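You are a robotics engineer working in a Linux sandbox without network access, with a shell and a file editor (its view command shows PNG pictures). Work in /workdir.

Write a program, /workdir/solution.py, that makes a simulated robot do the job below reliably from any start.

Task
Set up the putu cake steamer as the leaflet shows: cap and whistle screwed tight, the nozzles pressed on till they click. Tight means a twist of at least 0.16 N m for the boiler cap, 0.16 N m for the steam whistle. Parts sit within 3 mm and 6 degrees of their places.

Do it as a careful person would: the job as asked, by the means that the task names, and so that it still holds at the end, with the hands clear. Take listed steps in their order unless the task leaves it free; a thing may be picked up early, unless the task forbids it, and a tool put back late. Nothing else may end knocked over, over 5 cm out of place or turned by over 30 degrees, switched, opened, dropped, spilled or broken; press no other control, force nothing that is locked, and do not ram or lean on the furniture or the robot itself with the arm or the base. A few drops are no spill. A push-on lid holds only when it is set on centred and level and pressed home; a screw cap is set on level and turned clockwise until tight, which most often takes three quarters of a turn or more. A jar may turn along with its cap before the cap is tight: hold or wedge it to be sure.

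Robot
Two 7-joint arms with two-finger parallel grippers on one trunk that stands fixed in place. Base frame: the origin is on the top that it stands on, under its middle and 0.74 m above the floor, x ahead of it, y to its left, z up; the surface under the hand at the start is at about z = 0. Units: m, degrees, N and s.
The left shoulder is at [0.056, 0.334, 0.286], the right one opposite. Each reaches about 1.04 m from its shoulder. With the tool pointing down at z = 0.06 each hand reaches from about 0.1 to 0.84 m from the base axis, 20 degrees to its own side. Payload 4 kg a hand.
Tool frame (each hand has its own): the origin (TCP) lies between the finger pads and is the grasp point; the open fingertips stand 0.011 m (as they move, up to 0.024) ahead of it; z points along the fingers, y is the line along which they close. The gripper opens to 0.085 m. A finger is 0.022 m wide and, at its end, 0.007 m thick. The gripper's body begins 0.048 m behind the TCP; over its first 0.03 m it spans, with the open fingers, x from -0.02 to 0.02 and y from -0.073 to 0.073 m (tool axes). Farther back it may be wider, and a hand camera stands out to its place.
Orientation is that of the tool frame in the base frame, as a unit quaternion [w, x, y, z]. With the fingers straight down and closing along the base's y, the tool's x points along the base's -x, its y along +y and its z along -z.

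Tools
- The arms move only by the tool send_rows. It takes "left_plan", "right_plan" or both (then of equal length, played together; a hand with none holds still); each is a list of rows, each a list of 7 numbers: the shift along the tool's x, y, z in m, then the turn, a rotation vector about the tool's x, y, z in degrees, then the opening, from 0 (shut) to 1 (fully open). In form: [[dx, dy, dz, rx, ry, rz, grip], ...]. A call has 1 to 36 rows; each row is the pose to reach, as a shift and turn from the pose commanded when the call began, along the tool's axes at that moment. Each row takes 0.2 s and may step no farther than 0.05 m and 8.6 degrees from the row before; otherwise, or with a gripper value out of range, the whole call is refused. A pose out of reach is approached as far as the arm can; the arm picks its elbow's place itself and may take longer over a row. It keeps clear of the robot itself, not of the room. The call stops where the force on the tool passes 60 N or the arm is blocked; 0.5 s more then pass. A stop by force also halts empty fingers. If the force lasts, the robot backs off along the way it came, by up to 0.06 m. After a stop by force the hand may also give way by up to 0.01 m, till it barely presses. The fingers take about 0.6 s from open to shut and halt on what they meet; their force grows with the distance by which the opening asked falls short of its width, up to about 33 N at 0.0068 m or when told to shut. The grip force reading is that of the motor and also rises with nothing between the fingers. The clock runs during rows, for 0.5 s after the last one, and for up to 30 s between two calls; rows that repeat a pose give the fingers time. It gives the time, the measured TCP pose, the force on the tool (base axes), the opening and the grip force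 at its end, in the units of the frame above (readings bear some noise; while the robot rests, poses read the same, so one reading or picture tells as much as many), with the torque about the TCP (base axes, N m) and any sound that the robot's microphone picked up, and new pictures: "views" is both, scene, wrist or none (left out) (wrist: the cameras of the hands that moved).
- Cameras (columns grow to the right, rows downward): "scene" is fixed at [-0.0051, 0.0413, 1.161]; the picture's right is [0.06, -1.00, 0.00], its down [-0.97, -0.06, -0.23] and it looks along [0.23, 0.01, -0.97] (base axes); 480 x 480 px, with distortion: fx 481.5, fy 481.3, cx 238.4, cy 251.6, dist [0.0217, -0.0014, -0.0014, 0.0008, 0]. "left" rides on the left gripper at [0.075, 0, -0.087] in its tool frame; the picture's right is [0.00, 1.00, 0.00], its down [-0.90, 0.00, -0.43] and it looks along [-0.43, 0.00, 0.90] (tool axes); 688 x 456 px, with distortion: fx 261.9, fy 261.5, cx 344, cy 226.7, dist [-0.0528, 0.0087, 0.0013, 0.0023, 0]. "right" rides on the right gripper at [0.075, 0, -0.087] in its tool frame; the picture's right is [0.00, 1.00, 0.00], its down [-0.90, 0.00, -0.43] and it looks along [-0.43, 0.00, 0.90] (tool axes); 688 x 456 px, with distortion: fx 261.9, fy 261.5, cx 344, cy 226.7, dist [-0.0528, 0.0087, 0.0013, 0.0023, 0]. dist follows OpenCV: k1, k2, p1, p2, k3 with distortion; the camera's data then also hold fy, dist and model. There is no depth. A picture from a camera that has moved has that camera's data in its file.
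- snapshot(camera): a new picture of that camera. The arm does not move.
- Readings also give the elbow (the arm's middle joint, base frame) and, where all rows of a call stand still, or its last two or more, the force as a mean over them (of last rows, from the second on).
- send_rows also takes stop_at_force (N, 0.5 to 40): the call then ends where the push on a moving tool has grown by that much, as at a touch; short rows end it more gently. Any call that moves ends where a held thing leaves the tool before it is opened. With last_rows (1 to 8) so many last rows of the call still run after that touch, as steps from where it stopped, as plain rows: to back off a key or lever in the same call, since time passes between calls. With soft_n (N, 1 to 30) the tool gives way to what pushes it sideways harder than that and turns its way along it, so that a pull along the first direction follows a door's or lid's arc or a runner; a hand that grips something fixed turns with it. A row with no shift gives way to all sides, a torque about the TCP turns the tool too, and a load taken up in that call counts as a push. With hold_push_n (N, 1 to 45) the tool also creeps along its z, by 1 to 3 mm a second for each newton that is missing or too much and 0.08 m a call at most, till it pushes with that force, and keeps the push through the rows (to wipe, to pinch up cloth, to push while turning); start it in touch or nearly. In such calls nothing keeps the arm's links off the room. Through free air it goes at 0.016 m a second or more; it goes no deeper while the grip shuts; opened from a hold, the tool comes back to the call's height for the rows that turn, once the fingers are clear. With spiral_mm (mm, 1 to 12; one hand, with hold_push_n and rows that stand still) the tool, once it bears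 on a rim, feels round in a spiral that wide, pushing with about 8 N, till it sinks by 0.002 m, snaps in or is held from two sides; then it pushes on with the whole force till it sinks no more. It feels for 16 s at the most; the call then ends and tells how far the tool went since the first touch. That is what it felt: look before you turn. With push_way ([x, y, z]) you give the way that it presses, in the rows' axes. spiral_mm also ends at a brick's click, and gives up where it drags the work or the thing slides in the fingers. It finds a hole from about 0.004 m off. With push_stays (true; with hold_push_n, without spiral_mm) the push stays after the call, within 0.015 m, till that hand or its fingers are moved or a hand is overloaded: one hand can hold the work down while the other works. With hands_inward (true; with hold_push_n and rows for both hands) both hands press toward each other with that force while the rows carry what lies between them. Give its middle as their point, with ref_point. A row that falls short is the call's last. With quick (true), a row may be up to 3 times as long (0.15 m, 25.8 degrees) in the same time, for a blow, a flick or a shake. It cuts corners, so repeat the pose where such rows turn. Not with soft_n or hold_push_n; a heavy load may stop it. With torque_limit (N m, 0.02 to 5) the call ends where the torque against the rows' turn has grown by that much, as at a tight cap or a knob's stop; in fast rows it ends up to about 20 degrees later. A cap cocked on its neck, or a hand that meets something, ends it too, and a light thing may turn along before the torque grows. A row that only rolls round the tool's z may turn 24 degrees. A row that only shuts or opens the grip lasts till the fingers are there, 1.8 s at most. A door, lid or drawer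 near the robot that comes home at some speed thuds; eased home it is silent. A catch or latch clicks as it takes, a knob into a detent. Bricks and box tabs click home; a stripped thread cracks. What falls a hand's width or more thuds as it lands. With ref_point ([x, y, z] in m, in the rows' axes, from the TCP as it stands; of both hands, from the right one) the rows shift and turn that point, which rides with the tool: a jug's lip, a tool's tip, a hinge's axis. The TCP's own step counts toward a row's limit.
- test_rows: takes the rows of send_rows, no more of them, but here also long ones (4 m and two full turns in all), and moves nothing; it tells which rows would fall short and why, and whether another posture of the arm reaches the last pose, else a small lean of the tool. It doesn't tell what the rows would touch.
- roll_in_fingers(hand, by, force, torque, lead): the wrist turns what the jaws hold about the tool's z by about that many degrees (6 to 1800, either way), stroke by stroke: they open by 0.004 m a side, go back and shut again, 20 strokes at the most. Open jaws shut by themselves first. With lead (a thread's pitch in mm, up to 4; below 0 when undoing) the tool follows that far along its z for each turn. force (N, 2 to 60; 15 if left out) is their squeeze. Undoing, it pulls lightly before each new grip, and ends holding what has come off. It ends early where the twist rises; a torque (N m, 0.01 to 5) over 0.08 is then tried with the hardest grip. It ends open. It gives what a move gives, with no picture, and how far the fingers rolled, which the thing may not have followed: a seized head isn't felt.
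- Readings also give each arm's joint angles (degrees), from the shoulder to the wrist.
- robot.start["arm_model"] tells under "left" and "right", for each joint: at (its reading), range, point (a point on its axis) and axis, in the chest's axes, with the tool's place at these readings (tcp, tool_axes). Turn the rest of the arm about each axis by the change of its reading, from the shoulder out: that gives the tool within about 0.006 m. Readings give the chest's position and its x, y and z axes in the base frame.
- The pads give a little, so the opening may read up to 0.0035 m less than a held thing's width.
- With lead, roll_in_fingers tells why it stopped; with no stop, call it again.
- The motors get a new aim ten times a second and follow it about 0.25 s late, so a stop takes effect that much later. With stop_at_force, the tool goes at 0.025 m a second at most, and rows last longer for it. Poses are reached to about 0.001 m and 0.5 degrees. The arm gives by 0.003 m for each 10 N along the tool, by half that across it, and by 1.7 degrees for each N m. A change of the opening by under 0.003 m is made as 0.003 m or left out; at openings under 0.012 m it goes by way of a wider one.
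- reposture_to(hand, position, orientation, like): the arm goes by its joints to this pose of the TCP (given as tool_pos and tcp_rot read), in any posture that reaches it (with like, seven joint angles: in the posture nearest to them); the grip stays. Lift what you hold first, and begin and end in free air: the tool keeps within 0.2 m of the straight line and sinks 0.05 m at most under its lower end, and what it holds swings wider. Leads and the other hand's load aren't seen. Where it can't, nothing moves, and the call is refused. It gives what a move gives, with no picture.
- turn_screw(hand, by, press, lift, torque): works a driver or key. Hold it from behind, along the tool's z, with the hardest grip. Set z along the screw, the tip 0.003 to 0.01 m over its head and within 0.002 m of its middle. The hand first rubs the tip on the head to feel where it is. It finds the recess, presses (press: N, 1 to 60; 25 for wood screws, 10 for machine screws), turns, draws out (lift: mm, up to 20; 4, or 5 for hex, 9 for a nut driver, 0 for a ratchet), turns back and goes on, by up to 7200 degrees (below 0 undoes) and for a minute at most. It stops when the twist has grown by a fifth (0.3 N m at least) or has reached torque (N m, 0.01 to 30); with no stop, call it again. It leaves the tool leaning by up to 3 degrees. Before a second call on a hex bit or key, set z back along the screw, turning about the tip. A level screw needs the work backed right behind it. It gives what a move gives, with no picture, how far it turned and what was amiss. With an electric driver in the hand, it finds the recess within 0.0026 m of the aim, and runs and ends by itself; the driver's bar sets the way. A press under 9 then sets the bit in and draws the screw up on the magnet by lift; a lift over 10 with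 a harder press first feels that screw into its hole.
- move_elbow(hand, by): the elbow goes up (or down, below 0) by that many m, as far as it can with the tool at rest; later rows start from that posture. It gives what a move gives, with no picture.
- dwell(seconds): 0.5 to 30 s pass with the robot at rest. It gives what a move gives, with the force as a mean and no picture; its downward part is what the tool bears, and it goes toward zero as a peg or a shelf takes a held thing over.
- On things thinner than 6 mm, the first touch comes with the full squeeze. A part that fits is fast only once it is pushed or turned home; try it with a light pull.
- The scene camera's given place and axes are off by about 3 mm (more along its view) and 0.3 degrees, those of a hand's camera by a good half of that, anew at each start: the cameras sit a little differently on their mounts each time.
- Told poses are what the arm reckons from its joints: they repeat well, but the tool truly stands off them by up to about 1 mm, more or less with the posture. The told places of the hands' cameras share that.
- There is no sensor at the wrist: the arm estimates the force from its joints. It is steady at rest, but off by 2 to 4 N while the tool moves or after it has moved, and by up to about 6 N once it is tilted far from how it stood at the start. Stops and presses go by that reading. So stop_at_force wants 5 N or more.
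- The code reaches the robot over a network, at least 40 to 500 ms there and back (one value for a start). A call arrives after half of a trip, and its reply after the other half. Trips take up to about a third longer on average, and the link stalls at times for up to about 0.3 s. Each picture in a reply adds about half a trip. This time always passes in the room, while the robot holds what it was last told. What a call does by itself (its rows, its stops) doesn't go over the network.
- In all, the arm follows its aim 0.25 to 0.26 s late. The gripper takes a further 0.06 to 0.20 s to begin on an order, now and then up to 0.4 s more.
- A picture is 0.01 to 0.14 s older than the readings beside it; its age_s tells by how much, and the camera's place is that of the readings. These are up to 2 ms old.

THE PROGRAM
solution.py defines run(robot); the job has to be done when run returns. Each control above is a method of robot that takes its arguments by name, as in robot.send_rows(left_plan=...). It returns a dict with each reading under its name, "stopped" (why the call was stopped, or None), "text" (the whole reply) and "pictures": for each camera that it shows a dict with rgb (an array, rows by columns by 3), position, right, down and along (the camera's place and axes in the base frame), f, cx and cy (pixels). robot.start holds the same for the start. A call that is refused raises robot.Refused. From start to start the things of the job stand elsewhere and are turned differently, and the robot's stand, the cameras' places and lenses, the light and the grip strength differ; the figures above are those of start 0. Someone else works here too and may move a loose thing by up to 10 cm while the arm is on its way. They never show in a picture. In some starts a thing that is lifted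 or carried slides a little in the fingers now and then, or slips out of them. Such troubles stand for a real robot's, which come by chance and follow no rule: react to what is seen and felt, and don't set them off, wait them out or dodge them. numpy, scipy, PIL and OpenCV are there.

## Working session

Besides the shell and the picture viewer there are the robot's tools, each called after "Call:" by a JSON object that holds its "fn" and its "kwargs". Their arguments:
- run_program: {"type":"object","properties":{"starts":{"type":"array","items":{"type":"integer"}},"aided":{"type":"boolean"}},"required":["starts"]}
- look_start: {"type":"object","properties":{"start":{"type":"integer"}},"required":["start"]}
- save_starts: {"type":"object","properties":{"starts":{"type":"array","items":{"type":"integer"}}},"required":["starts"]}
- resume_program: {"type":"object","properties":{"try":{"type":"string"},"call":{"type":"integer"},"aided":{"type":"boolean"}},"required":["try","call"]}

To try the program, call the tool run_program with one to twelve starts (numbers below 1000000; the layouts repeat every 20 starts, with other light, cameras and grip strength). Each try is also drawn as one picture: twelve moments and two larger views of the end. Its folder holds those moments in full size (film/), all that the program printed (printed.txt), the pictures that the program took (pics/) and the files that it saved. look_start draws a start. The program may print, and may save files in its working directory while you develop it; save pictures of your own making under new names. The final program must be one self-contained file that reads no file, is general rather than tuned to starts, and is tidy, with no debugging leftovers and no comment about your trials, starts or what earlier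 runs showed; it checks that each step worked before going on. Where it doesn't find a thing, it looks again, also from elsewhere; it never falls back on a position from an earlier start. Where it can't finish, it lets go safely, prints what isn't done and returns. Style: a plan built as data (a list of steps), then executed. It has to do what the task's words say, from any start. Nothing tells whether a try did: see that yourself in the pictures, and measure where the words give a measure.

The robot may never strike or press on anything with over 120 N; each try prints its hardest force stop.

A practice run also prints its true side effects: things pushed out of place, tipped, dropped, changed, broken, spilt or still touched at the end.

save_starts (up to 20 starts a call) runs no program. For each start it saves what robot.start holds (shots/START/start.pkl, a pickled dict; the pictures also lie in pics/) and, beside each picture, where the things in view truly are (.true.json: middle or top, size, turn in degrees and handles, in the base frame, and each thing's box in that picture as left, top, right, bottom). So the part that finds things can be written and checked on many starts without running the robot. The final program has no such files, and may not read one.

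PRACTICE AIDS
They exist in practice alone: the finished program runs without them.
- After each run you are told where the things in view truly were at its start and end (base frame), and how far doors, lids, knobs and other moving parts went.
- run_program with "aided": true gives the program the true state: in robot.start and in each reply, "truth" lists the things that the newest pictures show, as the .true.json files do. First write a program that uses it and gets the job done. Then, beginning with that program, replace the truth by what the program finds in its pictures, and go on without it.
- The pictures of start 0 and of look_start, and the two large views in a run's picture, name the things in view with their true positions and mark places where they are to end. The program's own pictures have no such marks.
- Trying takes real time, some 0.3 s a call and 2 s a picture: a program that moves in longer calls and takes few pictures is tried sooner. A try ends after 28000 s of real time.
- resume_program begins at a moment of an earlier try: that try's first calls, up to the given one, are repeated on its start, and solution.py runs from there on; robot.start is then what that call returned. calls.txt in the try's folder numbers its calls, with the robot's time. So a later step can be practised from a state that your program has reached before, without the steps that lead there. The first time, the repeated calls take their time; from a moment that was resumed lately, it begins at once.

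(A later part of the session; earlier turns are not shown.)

```bash
cd /workdir/dev; ls; wc -l m*.py; cat mk.sh; grep -n "has_space" m*.py
```

```text
bak
base.py
cover.py
data.py
dbg.py
ex1.py
ex10.py
ex11.py
ex2.py
ex3.py
ex3b.py
ex4.py
ex5.py
ex6.py
ex7.py
ex8.py
ex9.py
fake.py
fake2.py
final.py
inj.py
kin0.py
learn_boiler.py
learn_grip.py
lib.py
m1_geo.py
m2_view.py
m3_shapes.py
m4_arm.py
m5_room.py
m6_hand.py
m7_job.py
mk.sh
mkset.py
rv.py
slides.py
t_a.py
t_case.py
t_disc.py
t_edge.py
t_face.py
t_find.py
t_hem.py
t_inv.py
t_inv2.py
t_inv3.py
t_inv4.py
t_inv5.py
t_pin.py
t_slide.py
t_slide2.py
t_sv.py
t_sv2.py
tools.py
vh.py
x_.py
    87 m1_geo.py
   228 m2_view.py
   212 m3_shapes.py
   120 m4_arm.py
   384 m5_room.py
   281 m6_hand.py
   822 m7_job.py
    17 mkset.py
  2151 total
#!/bin/bash
cd /workdir/dev
cat m1_geo.py m2_view.py m3_shapes.py m4_arm.py m5_room.py m6_hand.py m7_job.py > final.py
if [ "$1" = final ]; then cp final.py ../solution.py; else cat final.py dbg.py $@ > ../solution.py; fi
python -m py_compile ../solution.py && wc -l final.py
m5_room.py:52:    def has_space(self, thing):
m5_room.py:254:        if score > 0.3 and -0.01 < floor - under < 0.05 and room.has_space(thing):
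```

```bash
cd /workdir/dev; cat m1_geo.py m2*.py
```

```text
"""Sets up the putu cake steamer in the order of its leaflet.

The job is a list of steps (PLAN). Every part is a solid of revolution: it is found in the hand
cameras' pictures, fitted by its edges, taken, watched in the fingers, put in its place by feel and
then checked. All lengths are in metres and all angles in degrees unless named otherwise.
"""
import heapq
from contextlib import contextmanager, suppress
from dataclasses import dataclass, replace
from itertools import islice, product

import cv2
import numpy as np
from scipy import ndimage, spatial
from scipy.spatial.transform import Rotation

HANDS = ("left", "right")
UP = np.array([0.0, 0.0, 1.0])
FINGERS_DOWN = np.diag([-1.0, 1.0, -1.0])


class StepFailed(Exception):
    """An action did not have the result that it should have."""


class Hopeless(StepFailed):
    """Trying again would not help."""


class Dropped(StepFailed):
    """A part has left the fingers."""

    def __init__(self, hand, thing):
        super().__init__(f"the {thing.kind.name} slipped out of the fingers")
        self.hand, self.thing = hand, thing


# ---------------------------------------------------------------- geometry

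def unit(v):
    return v / np.maximum(np.linalg.norm(v, axis=-1, keepdims=True), 1e-12)


def turn(axis, degrees):
    return Rotation.from_rotvec(np.asarray(axis, float) * degrees, degrees=True).as_matrix()


def turn_between(a, b):
    """The shortest turn that takes direction a to direction b."""
    normal = np.cross(a, b)
    if np.linalg.norm(normal) < 1e-9:
        normal = square_to(a)[0]
    return turn(unit(normal), angle_between(a, b))


def angle_between(a, b):
    return float(np.degrees(np.arccos(np.clip(np.dot(unit(a), unit(b)), -1, 1))))


def square_to(axis):
    """Two unit vectors square to the axis and to each other."""
    first = unit(np.cross(axis, [1.0, 0, 0] if abs(axis[0]) < 0.8 else [0, 1.0, 0]))
    return first, np.cross(axis, first)


def tool_frame(yaw, lean=0.0):
    """The tool's axes, fingers down; a positive lean lifts the side that carries the camera."""
    angles = np.stack(np.broadcast_arrays(yaw, lean), -1)
    return Rotation.from_euler("ZY", angles, degrees=True).as_matrix() @ FINGERS_DOWN


def yaw_of(frame):
    return float(np.degrees(np.arctan2(-frame[0, 1], frame[1, 1])))


def from_quaternion(q):
    return Rotation.from_quat([*q[1:], q[0]]).as_matrix()


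def to_quaternion(frame):
    x, y, z, w = Rotation.from_matrix(frame).as_quat()
    return [float(w), float(x), float(y), float(z)]


def wrap(radians):
    return (radians + np.pi) % (2 * np.pi) - np.pi


# ---------------------------------------------------------------- pictures and edge fitting

FULL_GAP, GRIP_PLAY = 0.085, 0.018
CAMERA_IN_TOOL = np.array([0.075, 0.0, -0.087])
CAMERA_AXES_IN_TOOL = np.array([[0, 1, 0], [-0.9027, 0, -0.4303], [-0.4303, 0, 0.9027]])


def fingertip(gap):
    """How far the fingertips stand ahead of the TCP at this opening."""
    link = 0.05715
    return 0.024 - link * (0.9954 - np.sqrt(1 - (gap / 2 / link - 0.096) ** 2))


def box_corners(xs, ys, zs):
    return [(x, y, z) for x in xs for y in ys for z in zs]


class View:
    """One picture of a hand's camera, with the pose and the opening of that hand."""

    def __init__(self, picture, gap, mount):
        self.rgb = picture["rgb"].astype(np.float32)
        self.lens = [picture["f"], picture["fy"], picture["cx"] - 0.5, picture["cy"] - 0.5, *picture["dist"]]
        told = np.array([picture[k] for k in ("right", "down", "along")])
        self.tool = Rotation.from_matrix(told.T @ CAMERA_AXES_IN_TOOL).as_matrix()
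        self.tcp = np.array(picture["position"]) - self.tool @ CAMERA_IN_TOOL
        self.gap = gap
        smooth = cv2.GaussianBlur(self.rgb, (0, 0), 0.7)
        level = cv2.GaussianBlur(self.rgb.mean(2), (0, 0), 2) + 0.15 * np.percentile(self.rgb, 90)
        gx, gy = (cv2.Scharr(smooth, -1, i, 1 - i) / (32 * level[..., None]) for i in (1, 0))
        self.tensor = np.dstack([(gx * gx).sum(2), (gx * gy).sum(2), (gy * gy).sum(2)])
        self.remount(mount)

    def remount(self, mount):
        """Applies the camera's shift and turn on its mount, both in the tool's axes."""
        self.eye = self.tcp + self.tool @ (CAMERA_IN_TOOL + mount[:3])
        self.axes = CAMERA_AXES_IN_TOOL @ (self.tool @ turn(mount[3:], 1)).T
        self.open = np.zeros(self.rgb.shape[:2], np.float32)
        self.open[3:-3, 3:-3] = 1
        for corners in self.gripper_blocks():
            hull = cv2.convexHull(self.project(self.tcp + np.array(corners) @ self.tool.T).astype(np.float32))
            cv2.fillConvexPoly(self.open, np.round(hull).astype(np.int32), 0)
        self.open = cv2.erode(self.open, np.ones((5, 5)))

    def gripper_blocks(self):
        half, tip = self.gap / 2, fingertip(self.gap)
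        yield box_corners((-0.02, 0.02), (-0.07, 0.07), (-0.052, -0.075))
        for s in (-1, 1):
            joint = box_corners((-0.0195, 0.0195), (s * (half + 0.002), s * (half + 0.02)), [tip - 0.046])
            yield box_corners((-0.011, 0.011), (s * half, s * (half + 0.007)), (tip, tip - 0.038))
            yield box_corners((-0.008, 0.008), (s * half, s * (half + 0.015)), (tip - 0.004, tip - 0.046))
            yield joint + box_corners((-0.0195, 0.0195), (s * 0.006, s * 0.06), [-0.078])
            yield box_corners((-0.014, 0.014), (s * (half + 0.005), s * (half + 0.036)), (tip - 0.04, -0.078))

    def project(self, points):
        f, fy, cx, cy, k1, k2, p1, p2, k3 = self.lens
        local = (points - self.eye) @ self.axes.T
        depth = np.maximum(local[..., 2], 0.4 * np.hypot(local[..., 0], local[..., 1]) + 1e-6)
        x, y = local[..., 0] / depth, local[..., 1] / depth
        r2 = x * x + y * y
        gain = 1 + r2 * (k1 + r2 * (k2 + r2 * k3))
        return np.stack([cx + f * (x * gain + 2 * p1 * x * y + p2 * (r2 + 2 * x * x)),
                         cy + fy * (y * gain + p1 * (r2 + 2 * y * y) + 2 * p2 * x * y)], -1)

    @staticmethod
    def sample(image, pixels, how=cv2.INTER_LINEAR):
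        flat = pixels.reshape(-1, 2).astype(np.float32)
        rows = np.resize(flat, (len(flat) // 1024 + 1, 1024, 2))
        values = cv2.remap(image, rows, None, how).reshape(-1, *image.shape[2:])
        return values[:len(flat)].reshape(pixels.shape[:-1] + image.shape[2:])

    def sees(self, points):
        return self.sample(self.open, self.project(points)) > 0.99

    def colours(self, points):
        return self.sample(self.rgb, self.project(points))

    def normals(self, points, tangents):
        along = unit(self.project(points + 1e-4 * tangents) - self.project(points))
        return np.stack([-along[..., 1], along[..., 0]], -1)

    def contrast(self, pixels, normals, how=cv2.INTER_LINEAR):
        """The picture's gradient along the normals, less the gradient square to them."""
        xx, xy, yy = np.moveaxis(self.sample(self.tensor, pixels, how), -1, 0)
        nx, ny = normals[..., 0], normals[..., 1]
        across = np.maximum(xx * nx * nx + 2 * xy * nx * ny + yy * ny * ny, 0)
        return np.sqrt(across) - np.sqrt(np.maximum(xx + yy - across, 0))

    def evidence(self, pixels, normals):
        """From 0 to 1: how clearly an edge with this normal runs through each pixel."""
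        contrast = np.maximum(self.contrast(pixels, normals), 0) ** 2
        return contrast / (contrast + 0.04 ** 2)

    def grain(self):
        """The direction of the edge at each pixel, as a vector at twice its angle; short where it is faint."""
        xx, xy, yy = np.moveaxis(self.tensor, -1, 0)
        return np.dstack([xx - yy, 2 * xy]) * (self.open / (xx + yy + 0.05 ** 2))[..., None]

    def trace(self, pixels, normals, reach):
        """The distance along each normal to the likeliest edge within reach, and its weight."""
        steps = np.arange(-reach - 0.5, reach + 0.6, 0.5)
        profile = self.contrast(pixels[:, None] + normals[:, None] * steps[:, None], normals[:, None],
                                cv2.INTER_CUBIC)
        before, here, after = profile[:, :-2], profile[:, 1:-1], profile[:, 2:]
        peaks = np.where((here >= before) & (here > after) & (here > 0.02), here, 0)
        best = np.argmax(np.sqrt(peaks) * np.exp(-(steps[1:-1] / reach) ** 2), 1)
        a, b, c, peak = (v[np.arange(len(best)), best] for v in (before, here, after, peaks))
        offset = steps[1:-1][best] + 0.25 * (a - c) / np.minimum(a - 2 * b + c, -1e-9)
        return np.where(peak > 0, offset, 0), peak ** 2 / (peak ** 2 + 0.04 ** 2)


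class Outline:
    """A shape given by straight edges that are always in sight."""

    def __init__(self, segments, spacing):
        runs = [np.linspace(a, b, int(np.linalg.norm(b - a) / spacing) + 2) for a, b in segments]
        self.points = np.vstack(runs)
        self.tangents = np.vstack([np.tile(unit(run[-1] - run[0]), (len(run), 1)) for run in runs])

    def edges(self, _eye):
        return self.points, self.tangents


def visible_edges(view, shape, origin, frame, hidden=None):
    """The shape's edge points and tangents that the view shows, in the shape's own axes."""
    points, tangents = shape.edges((view.eye - origin) @ frame)
    if hidden is not False:
        placed = origin + points @ frame.T
        shown = view.sees(placed)
        if hidden:
            shown &= ~hidden(view, placed)
        points, tangents = points[shown], tangents[shown]
    return points, tangents


@dataclass
class Fit:
    values: np.ndarray
    support: float
    count: int


def fit_edges(views, bodies, spread, start=None, reaches=(3, 2, 1.5, 1.5), hidden=None):
    """Fits the values that place some shapes to the edges in the views.

    bodies(values, view) lists (shape, origin, frame); spread tells how far each value is expected
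    to be from zero. hidden(view, points) marks points that something else covers; if it is False,
    not even the gripper does. The result's support is the share of the edges that were found.
    """
    spread = np.asarray(spread, float)
    values = np.zeros(len(spread)) if start is None else np.array(start, float)
    support, count = 0.0, 0
    for reach in reaches:
        misses, weights, slopes = [], [], []
        for view in views:
            nudged = [bodies(values + step, view) for step in np.diag(spread * 1e-3)]
            for i, (shape, origin, frame) in enumerate(bodies(values, view)):
                points, tangents = visible_edges(view, shape, origin, frame, hidden)
                if len(points) == 0:
                    continue
                placed = origin + points @ frame.T
                pixels, normals = view.project(placed), view.normals(placed, tangents @ frame.T)
                miss, weight = view.trace(pixels, normals, reach)
                moved = view.project(np.array([n[i][1] + points @ n[i][2].T for n in nudged]))
                slopes.append(((moved - pixels) * normals).sum(2).T * 1e3)
                misses.append(miss)
                weights.append(weight)
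        if not misses:
            return Fit(values, 0.0, 0)
        miss, weight, slope = np.concatenate(misses), np.concatenate(weights), np.vstack(slopes)
        step = np.zeros(len(spread))
        for width in (reach / 1.5, reach / 2.5, reach / 3):
            trust = weight / (1 + ((miss - slope @ step) / width) ** 2) ** 2
            step = np.linalg.solve(slope.T @ (slope * trust[:, None]) + np.eye(len(spread)),
                                   slope.T @ (miss * trust) - values / spread)
        values = values + step * spread
        support, count = float(np.mean(weight * np.exp(-((miss - slope @ step) / 0.9) ** 2))), len(miss)
    return Fit(values, support, count)


def best_shift(views, bodies, shifts, hidden=None):
    """The shift of the shapes that lays most of their edges on edges in the views, and that share."""
    total, count = np.zeros(len(shifts)), 0
    for view in views:
        for shape, origin, frame in bodies(view):
            points, tangents = visible_edges(view, shape, origin, frame, hidden)
            if len(points):
                placed = origin + points @ frame.T
                normals = view.normals(placed, tangents @ frame.T)
                total += view.evidence(view.project(placed + shifts[:, None]), normals).sum(1)
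                count += len(points)
    return shifts[total.argmax()], total.max() / max(count, 1)


def grid(step, *half_sizes):
    axes = [np.arange(-round(h / step), round(h / step) + 1) * step for h in half_sizes]
    return np.stack(np.meshgrid(*axes, indexing="ij"), -1).reshape(-1, len(axes))


# Straight edges of one half of the open gripper, in mm in the tool frame.
GRIPPER_EDGES = np.array([
    [[9.3, -42.5, 10.68], [-3.4, -42.5, 10.64]], [[-10.65, -42.5, -0.91], [-10.65, -42.5, -28.62]],
    [[10.84, -49.15, 5.88], [11.83, -48.6, -24.06]], [[11.08, -43.85, 5.95], [11.0, -43.96, -24.1]],
    [[10.98, -49.69, -26.58], [11.41, -46.01, -26.75]], [[6.48, -56.21, -2.74], [7.01, -55.87, -21.39]],
    [[17.15, -28.92, -49.58], [16.93, -17.36, -62.96]], [[11.87, -73.65, -42.38], [11.71, -71.75, -59.01]],
    [[10.2, -14.35, -48.36], [10.25, -9.15, -48.39]], [[10.26, -6.21, -48.83], [10.07, -1.01, -50.12]]]) / 1000
GRIPPER = Outline(np.vstack([GRIPPER_EDGES, GRIPPER_EDGES * [1, -1, 1]]), 0.0015)


def find_mount(views):
    """How a hand's camera sits on its mount, from pictures that show the hand's open fingers."""
    def gripper(mount, view):
        back = turn(mount[3:], 1).T
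        origin = CAMERA_IN_TOOL - back @ (CAMERA_IN_TOOL + mount[:3])
        return [(GRIPPER, view.tcp + view.tool @ origin, view.tool @ back)]

    shifts, votes = grid(0.0007, 0.0063, 0.0063, 0.0063), []
    for view in views:
        view.remount(np.zeros(6))
        shift, _ = best_shift([view], lambda v: gripper(np.zeros(6), v), shifts @ view.tool.T, False)
        votes.append(-shift @ view.tool)
    start = np.r_[np.median(votes, 0), 0, 0, 0]
    mount = fit_edges(views, gripper, [0.002] * 3 + [0.12] * 3, start, (4, 3, 2, 1.5), False).values
    for view in views:
        view.remount(mount)
    return mount
```

```bash
cd /workdir/dev; cat m3_shapes.py m4_arm.py
```

```text
# ---------------------------------------------------------------- the things of the job

class Solid:
    """A solid of revolution about its z axis, given by its profile of (radius, height) in mm."""

    def __init__(self, profile, bore=0.0, marks=(), faint=()):
        self.profile, self.bore = np.array(profile) / 1000, bore / 1000
        self.height, self.radius = self.profile[-1, 1], self.profile[:, 0].max()
        rings = [r for r in profile if r not in faint] + list(marks)
        self.rings = np.array(rings + ([(bore, 0), (bore, profile[-1][1])] if bore else [])) / 1000
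        self.drums = []
        for (r0, z0), (r1, z1) in zip(self.profile, self.profile[1:]):
            if z1 > z0 and self.drums and self.drums[-1][0] == max(r0, r1):
                self.drums[-1][2] = z1
            elif z1 > z0:
                self.drums.append([max(r0, r1), z0, z1])

    def radius_at(self, z):
        heights = self.profile[:, 1] + 1e-7 * np.arange(len(self.profile))
        return np.interp(z, heights, self.profile[:, 0], left=0, right=0)

    def distance(self, points):
        r, z = np.hypot(points[..., 0], points[..., 1]), points[..., 2]
        return np.min([outside(r - radius, np.maximum(low - z, z - high)) for radius, low, high in self.drums], 0)

    def blocks(self, points, eye):
        """Which points the solid hides from the eye."""
        steps = np.geomspace(0.001, 0.09, 22)[:, None]
        along = points[:, None] + unit(eye - points)[:, None] * steps
        r, z = np.hypot(along[..., 0], along[..., 1]), along[..., 2]
        solid = np.minimum(self.radius_at(z - 2e-4), self.radius_at(z + 2e-4))
        return ((r < solid - 1e-4) & (r > self.bore * 1.01 - 1e-9)).any(1)

    def edges(self, eye):
        """Points and tangents of the rims and outlines that the eye sees."""
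        points, tangents = [], []
        for r, z in self.rings:
            a = np.linspace(0, 2 * np.pi, int(10 + r * 2000), endpoint=False)
            points.append(np.c_[r * np.cos(a), r * np.sin(a), np.full_like(a, z)])
            tangents.append(np.c_[-np.sin(a), np.cos(a), 0 * a])
        for (r0, z0), (r1, z1) in zip(self.profile, self.profile[1:]):
            if r0 == r1 and np.hypot(*eye[:2]) > 1.2 * r0:
                z = np.linspace(z0, z1, int((z1 - z0) / 0.0025) + 3)[1:-1]
                for side in (-1, 1):
                    a = np.arctan2(eye[1], eye[0]) + side * np.arccos(r0 / np.hypot(*eye[:2]))
                    points.append(np.c_[r0 * np.cos(a) + 0 * z, r0 * np.sin(a) + 0 * z, z])
                    tangents.append(np.tile(UP, (len(z), 1)))
        points, tangents = np.vstack(points), np.vstack(tangents)
        shown = ~self.blocks(points, eye)
        return points[shown], tangents[shown]

    def skin(self, eye):
        """Points spread evenly over the outer faces that are turned to the eye."""
        outline = np.vstack([[self.bore, 0], self.profile, [self.bore, self.height]])
        sides = np.diff(outline, axis=0)
        run = np.r_[0, np.cumsum(np.linalg.norm(sides, axis=1) * (outline[1:, 0] + outline[:-1, 0]) + 1e-9)]
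        at, a = (np.arange(400) + 0.5) / 400 * run[-1], np.arange(400) * 2.39996
        r, z = np.interp(at, run, outline[:, 0]), np.interp(at, run, outline[:, 1])
        dr, dz = unit(sides)[np.searchsorted(run, at) - 1].T
        points, normals = np.c_[r * np.cos(a), r * np.sin(a), z], np.c_[dz * np.cos(a), dz * np.sin(a), -dr]
        points = points[(unit(eye - points) * normals).sum(1) > 0.45]
        return points[~self.blocks(points, eye)]


class Box:
    """A box between two corners."""

    def __init__(self, low, high):
        self.middle, self.half = np.add(low, high) / 2, np.subtract(high, low) / 2

    def distance(self, points):
        return outside(*np.moveaxis(np.abs(points - self.middle) - self.half, -1, 0))


def outside(*overshoots):
    """The signed distance from a shape, given how far a point overshoots each of its square bounds."""
    return np.sqrt(sum(np.maximum(o, 0) ** 2 for o in overshoots)) + np.minimum(np.max(overshoots, 0), 0)


def rectangle(half_x, half_y, z, corner):
    """The straight sides of a level rectangle with rounded corners."""
    x, y = half_x - corner, half_y - corner
    sides = [[(-x, s * half_y, z), (x, s * half_y, z)] for s in (-1, 1)]
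    return np.array(sides + [[(s * half_x, -y, z), (s * half_x, y, z)] for s in (-1, 1)])


@dataclass(eq=False)
class Kind:
    """A kind of part: how it looks, how it can come to rest, and where the fingers take it."""
    name: str
    solid: Solid
    hues: tuple         # bounds of its hue (0 is yellow, 90 red); none for bare steel
    rests: tuple        # tilts of its axis in which it is looked for; it is laid out in the first
    perches: tuple      # tilts in which it can be put down for a new grip
    grip: tuple         # height on its axis, and how far the fingertips reach beyond that
    lying_grip: tuple

    @property
    def any_tilt(self):
        """All tilts that can be told apart; a tube looks alike from both ends."""
        return sorted({*self.rests, *np.arange(0, 91 if self.solid is TUBE else 181, 22.5)})


BRASS = (-12, 24)
TUBE = Solid([(21, 0), (21, 75)], bore=16)
CAP = Kind("boiler cap", Solid([(20, 0), (21.5, 1.5), (21.5, 14.5), (19.5, 16.5)], marks=[(16.7, 0)], faint=[(20, 0)]),
           (40, 110), (0, 180), (0, 90), (0.008, 0.004), (0.008, 0.008))
WHISTLE = Kind("steam whistle", Solid([(14, 0), (14, 17), (7.5, 20), (7.5, 67), (4.5, 70)],
                                      marks=[(7.5, 37.3), (7.5, 40.5)]),
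               BRASS, (97, 0), (97, 0), (0.009, 0.005), (0.036, 0.007))
NOZZLE = Kind("steam nozzle", Solid([(13, 0), (13, 15), (23.5, 15), (23.5, 22), (2.7, 22), (2.7, 36)],
                                    faint=[(13, 15), (2.7, 22)]),
              BRASS, (0, 50, 145), (0, 50, 78), (0.0185, 0.0075), (0.0185, 0.007))
DISC = Kind("sieve disc", Solid([(15, 0), (15, 9), (13.8, 10.5), (13, 11)], bore=3.7, faint=[(15, 9), (13, 11)]),
            (), (0, 180), (0, 90), (0.0045, 0.003), (0.0055, 0.006))
GREEN_TUBE = Kind("green tube", TUBE, (-45, -3), (0, 90), (0, 90), (0.055, 0.014), (0.05, 0.009))
YELLOW_TUBE = Kind("yellow tube", TUBE, (0, 27), (0, 90), (0, 90), (0.055, 0.014), (0.05, 0.009))

BOILER_TOP = 0.115
BOILER_BOXES = [Box((-0.128, -0.085, 0), (0.128, 0.085, BOILER_TOP)), Box((-0.12, -0.095, 0), (0.12, 0.095, 0.02))]
BOILER_RIM = Outline(rectangle(0.127, 0.084, 0.112, 0.008), 0.012)
NECK = Solid([(16, 0), (16, 18.5), (14, 20)], faint=[(16, 0)])
STUD = Solid([(11, 0), (11, 4), (4.8, 4), (4.8, 13.6), (3.9, 14.5)], faint=[(4.8, 4), (4.8, 13.6)])
STUB = Solid([(4.8, 0), (4.8, 10.2), (3.1, 11.7)], faint=[(4.8, 10.2)])
# What stands on the boiler's top, and where in the boiler's own axes.
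SOCKETS = {"neck": (NECK, (-0.075, 0.045)), "stud": (STUD, (0.075, 0.045)),
           "stub 1": (STUB, (-0.093, -0.042)), "stub 2": (STUB, (-0.031, -0.042)),
           "stub 3": (STUB, (0.031, -0.042)), "stub 4": (STUB, (0.093, -0.042))}

TRAY_FLOOR, TRAY_HALF = 0.004, np.array([0.135, 0.15])
TRAY_RIM = Outline(np.vstack([rectangle(*TRAY_HALF - inset, 0.013, 0.02) for inset in (0.0005, 0.005)]), 0.02)
TRAY_WALLS = [Box((*(s * TRAY_HALF - 0.007 * (s > 0)), 0), (*(e * TRAY_HALF + 0.007 * (e < 0)), 0.018))
              for s, e in np.array([[(-1, -1), (-1, 1)], [(1, -1), (1, 1)], [(-1, -1), (1, -1)], [(-1, 1), (1, 1)]])]
LEAFLET_SLOPE = turn([0, 1, 0], 26.8)
LEAFLET_BOARD = Box((0, -0.21, 0), (0.15, 0.21, 0.297))
LEAFLET_RIM = Outline(np.array([[(0, -0.21, 0), (0, 0.21, 0)]] + [[(0, y, 0), (0, y, 0.29)] for y in (-0.21, 0.21)]),
                      0.024)


@dataclass(eq=False)
class Thing:
    """A part with the middle of its base and its axis, in the base frame or in a tool's."""
    kind: Kind
    origin: np.ndarray
    axis: np.ndarray

    @property
    def middle(self):
        return self.origin + self.axis * self.kind.solid.height / 2

    @property
    def tilt(self):
        return angle_between(self.axis, UP)

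    @property
    def stands(self):
        return not 25 < self.tilt < 160

    @property
    def rest_tilt(self):
        """The nearest tilt in which it can rest by itself."""
        return min(self.kind.rests + self.kind.perches + (180,), key=lambda rest: abs(rest - self.tilt))

    @property
    def grip(self):
        return self.kind.grip if self.stands else self.kind.lying_grip

    @property
    def body(self):
        return self.kind.solid, self.origin, turn_between(UP, self.axis)

    @property
    def lowest(self):
        r, z = self.kind.solid.profile.T
        return self.origin[2] + np.min(z * self.axis[2] - r * np.hypot(*self.axis[:2]))

    def nudged(self, values):
        """The thing shifted by the first three values and turned about its middle by the others."""
        axis = turn(values[3:], 1) @ self.axis
        return Thing(self.kind, self.middle + values[:3] - axis * self.kind.solid.height / 2, axis)

    def become(self, other):
        self.origin, self.axis = other.origin, other.axis

    def turned_over(self):
        return Thing(self.kind, self.origin + self.axis * self.kind.solid.height, -self.axis)

    def overlaps(self, other):
        return np.linalg.norm(self.middle - other.middle) < self.kind.solid.radius + other.kind.solid.radius - 0.004

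    def outline(self, eye):
        """The points of its edges that the eye sees."""
        solid, origin, frame = self.body
        return origin + solid.edges((eye - origin) @ frame)[0] @ frame.T

    def skin(self, eye):
        solid, origin, frame = self.body
        return origin + solid.skin((eye - origin) @ frame) @ frame.T

    def carried(self, position, frame):
        return Thing(self.kind, position + frame @ self.origin, frame @ self.axis)

    def seen_from(self, position, frame):
        return Thing(self.kind, (self.origin - position) @ frame, self.axis @ frame)


def resting(kind, place, tilt, heading=0.0):
    """A part that rests on the given place, with its middle over it."""
    axis = turn(UP, heading) @ turn([0, 1, 0], tilt) @ UP
    thing = Thing(kind, np.asarray(place, float) - axis * kind.solid.height / 2, axis)
    return Thing(kind, thing.origin + UP * (place[2] - thing.lowest), axis)


# ---------------------------------------------------------------- the arms' kinematics and bulk

# Balls that cover the upright arm: (joints before it, height over the shoulder, sideways, radius).
ARM_BALLS = np.array(
    [(0, z, 0, 0.05) for z in (-0.26, -0.21, -0.16)]
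    + [(1, -0.09, 0, 0.055), (1, 0, -0.03, 0.055), (1, 0, 0.03, 0.055)]
    + [(2, z, 0, 0.06) for z in (0.08, 0.14, 0.2)] + [(3, z, 0, 0.06) for z in (0.27, 0.34)]
    + [(3, 0.42, -0.03, 0.055), (3, 0.42, 0.03, 0.055)]
    + [(4, z, 0, 0.052) for z in (0.5, 0.56, 0.62)] + [(5, 0.68, 0, 0.048)]
    + [(5, 0.735, -0.02, 0.045), (5, 0.735, 0.02, 0.045), (6, 0.79, 0, 0.046), (6, 0.84, 0, 0.042)])
COLUMN_BALLS = 6
ELBOW_SWINGS = (0, -20, 20, -42, 42)


def hand_balls(gap):
    """Balls (x, y, z, radius) in the tool frame that cover the gripper and its cameras."""
    tip, balls = fingertip(gap), []
    for side in (-1, 1):
        pad = side * (gap / 2 + 0.0035)
        balls += [(x, pad, tip - back, 0.0036) for x in (-0.0075, 0, 0.0075)
                  for back in (0.0036, 0.011, 0.019)]
        balls += [(x, pad + side * 0.006, tip - back, 0.009) for x in (-0.004, 0.004)
                  for back in (0.026, 0.036)]
        knuckle = np.array([pad + side * 0.014, tip - 0.048])
        for y, z in np.linspace(knuckle, [side * (0.05 + 0.06 * gap), -0.085], 3):
            balls += [(x, y, z, 0.014) for x in (-0.007, 0.007)]
    balls += [(0, y, -0.068, 0.021) for y in (-0.02, 0, 0.02)]
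    balls += [(0, 0, -0.105, 0.042), (0, 0, -0.14, 0.044), (0, 0, -0.175, 0.042)]
    balls += [(0.08, 0, -0.098, 0.028), (0.055, 0, -0.115, 0.022)]
    balls += [(0.055, y, -0.158, 0.028) for y in (-0.028, 0, 0.028)]
    return np.array(balls)


def axis_turns(axis, radians):
    k = np.cross(np.eye(3), axis)
    return np.eye(3) + np.sin(radians)[:, None, None] * k + (1 - np.cos(radians))[:, None, None] * (k @ k)


class Kinematics:
    """A 7-joint arm; joint angles are in radians, in arrays with one posture to a row."""

    def __init__(self, model, chest):
        self.points = np.array(model["point"]) + chest
        self.axes = unit(np.array(model["axis"]))
        self.tcp, self.tool = np.array(model["tcp"]) + chest, np.array(model["tool_axes"]).T
        self.limits = np.radians(model["range"]).T
        upright = self.forward(-np.radians([model["at"]]))
        self.tcp, self.tool, self.points, self.axes = (a[0] for a in upright[:4])
        self.shoulder = np.array([*self.points[0, :2], self.points[1, 2]])
        self.sense = np.sign(self.axes[:, 1] + self.axes[:, 2])
        self.upper, self.fore = np.diff(self.points[[1, 3, 5], 2])
        self.wrist_to_tcp = self.tcp[2] - self.points[5, 2]

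    def forward(self, q):
        """TCP, tool axes, the joints' points and axes, and the centres of the arm's balls."""
        frame, shift = np.tile(np.eye(3), (len(q), 1, 1)), np.zeros((len(q), 3))
        frames, shifts = [frame], [shift]
        for point, axis, angle in zip(self.points, self.axes, q.T):
            step = axis_turns(axis, angle)
            shift = shift + np.einsum("nij,nj->ni", frame, point - step @ point)
            frame = frame @ step
            frames.append(frame)
            shifts.append(shift)
        frames, shifts = np.stack(frames, 1), np.stack(shifts, 1)
        link = ARM_BALLS[:, 0].astype(int)
        rest = np.array([*self.points[0, :2], self.points[1, 2]]) + ARM_BALLS[:, [0, 2, 1]] * [0, 1, 1]
        return (frame @ self.tcp + shift, frame @ self.tool,
                np.einsum("nkij,kj->nki", frames[:, :7], self.points) + shifts[:, :7],
                np.einsum("nkij,kj->nki", frames[:, :7], self.axes),
                np.einsum("nkij,kj->nki", frames[:, link], rest) + shifts[:, link])

    def follow(self, q, position, frame, rounds=4):
        """The postures nearest to q that reach the poses, and which of them do so within range."""
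        q = q.copy()
        for _ in range(rounds):
            at, axes, points, joint_axes, _ = self.forward(q)
            miss = np.hstack([position - at, Rotation.from_matrix(frame @ axes.transpose(0, 2, 1)).as_rotvec()])
            jac = np.concatenate([np.cross(joint_axes, at[:, None] - points), joint_axes], 2)
            step = (jac @ np.linalg.solve(jac.transpose(0, 2, 1) @ jac + 1e-5 * np.eye(6), miss[..., None]))[..., 0]
            q += step / np.maximum(1, np.abs(step).max(1, keepdims=True) / 0.3)
        return q, (np.linalg.norm(miss[:, :3], axis=1) < 0.002) & self.in_range(q)

    def in_range(self, q):
        spare = np.radians([6, 6, 6, 2.5, 6, 4, 6])
        within = ((q > self.limits[0] + spare) & (q < self.limits[1] - spare)).all(1)
        return within & (q[:, 3] > 0.35) & (np.abs(q[:, 5]) > 0.3)

    def awkwardness(self, q):
        """A cost that grows as the elbow swings out and as joints near the ends of their ranges."""
        to_end = np.minimum(q - self.limits[0], self.limits[1] - q)
        return 0.6 * q[:, 2] ** 2 + 3 * np.exp(-to_end / np.radians([8, 8, 8, 3, 8, 4, 8])).sum(1)

    def postures(self, positions, frames):
        """Elbow-up postures that reach the poses, and the index of the pose that each one reaches."""
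        which = np.repeat(np.arange(len(positions)), len(ELBOW_SWINGS))
        reach = positions[which] - frames[which, :, 2] * self.wrist_to_tcp - self.shoulder
        bend = np.clip(((reach ** 2).sum(1) - self.upper ** 2 - self.fore ** 2) / (2 * self.upper * self.fore), -1, 1)
        q4, q3 = np.arccos(bend), np.tile(np.radians(ELBOW_SWINGS), len(positions))
        ahead, aside = self.fore * np.sin(q4) * np.cos(q3), self.fore * np.sin(q4) * np.sin(q3)
        out = np.sqrt(np.maximum((reach[:, :2] ** 2).sum(1) - aside ** 2, 1e-6))
        q2 = np.arctan2(out, reach[:, 2]) - np.arctan2(ahead, self.upper + self.fore * bend)
        q1 = np.arctan2(reach[:, 1], reach[:, 0]) - np.arctan2(aside, out)
        forearm = Rotation.from_euler("ZYZ", np.c_[q1, q2, q3]).as_matrix() @ axis_turns([0, 1, 0], q4)
        w = forearm.transpose(0, 2, 1) @ frames[which] @ self.tool.T
        q5, q6 = np.arctan2(w[:, 1, 2], w[:, 0, 2]), np.arccos(np.clip(w[:, 2, 2], -1, 1))
        q7 = np.arctan2(w[:, 2, 1], -w[:, 2, 0])
        q = np.vstack([np.c_[q1, q2, q3, q4, q5, q6, q7], np.c_[q1, q2, q3, q4, q5 + np.pi, -q6, q7 + np.pi]])
        q, which = wrap(q * self.sense), np.tile(which, 2)
        near = (np.abs(q[:, 4]) < np.radians(110)) & self.in_range(q * 0.98)
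        if not near.any():
            return q[near], which[near]
        q, good = self.follow(q[near], positions[which[near]], frames[which[near]], 3)
        return q[good], which[near][good]


def ball_distance(points, balls):
    flat = points.reshape(-1, 3)
    return (spatial.distance.cdist(flat, balls[:, :3]) - balls[:, 3]).min(1).reshape(points.shape[:-1])
```

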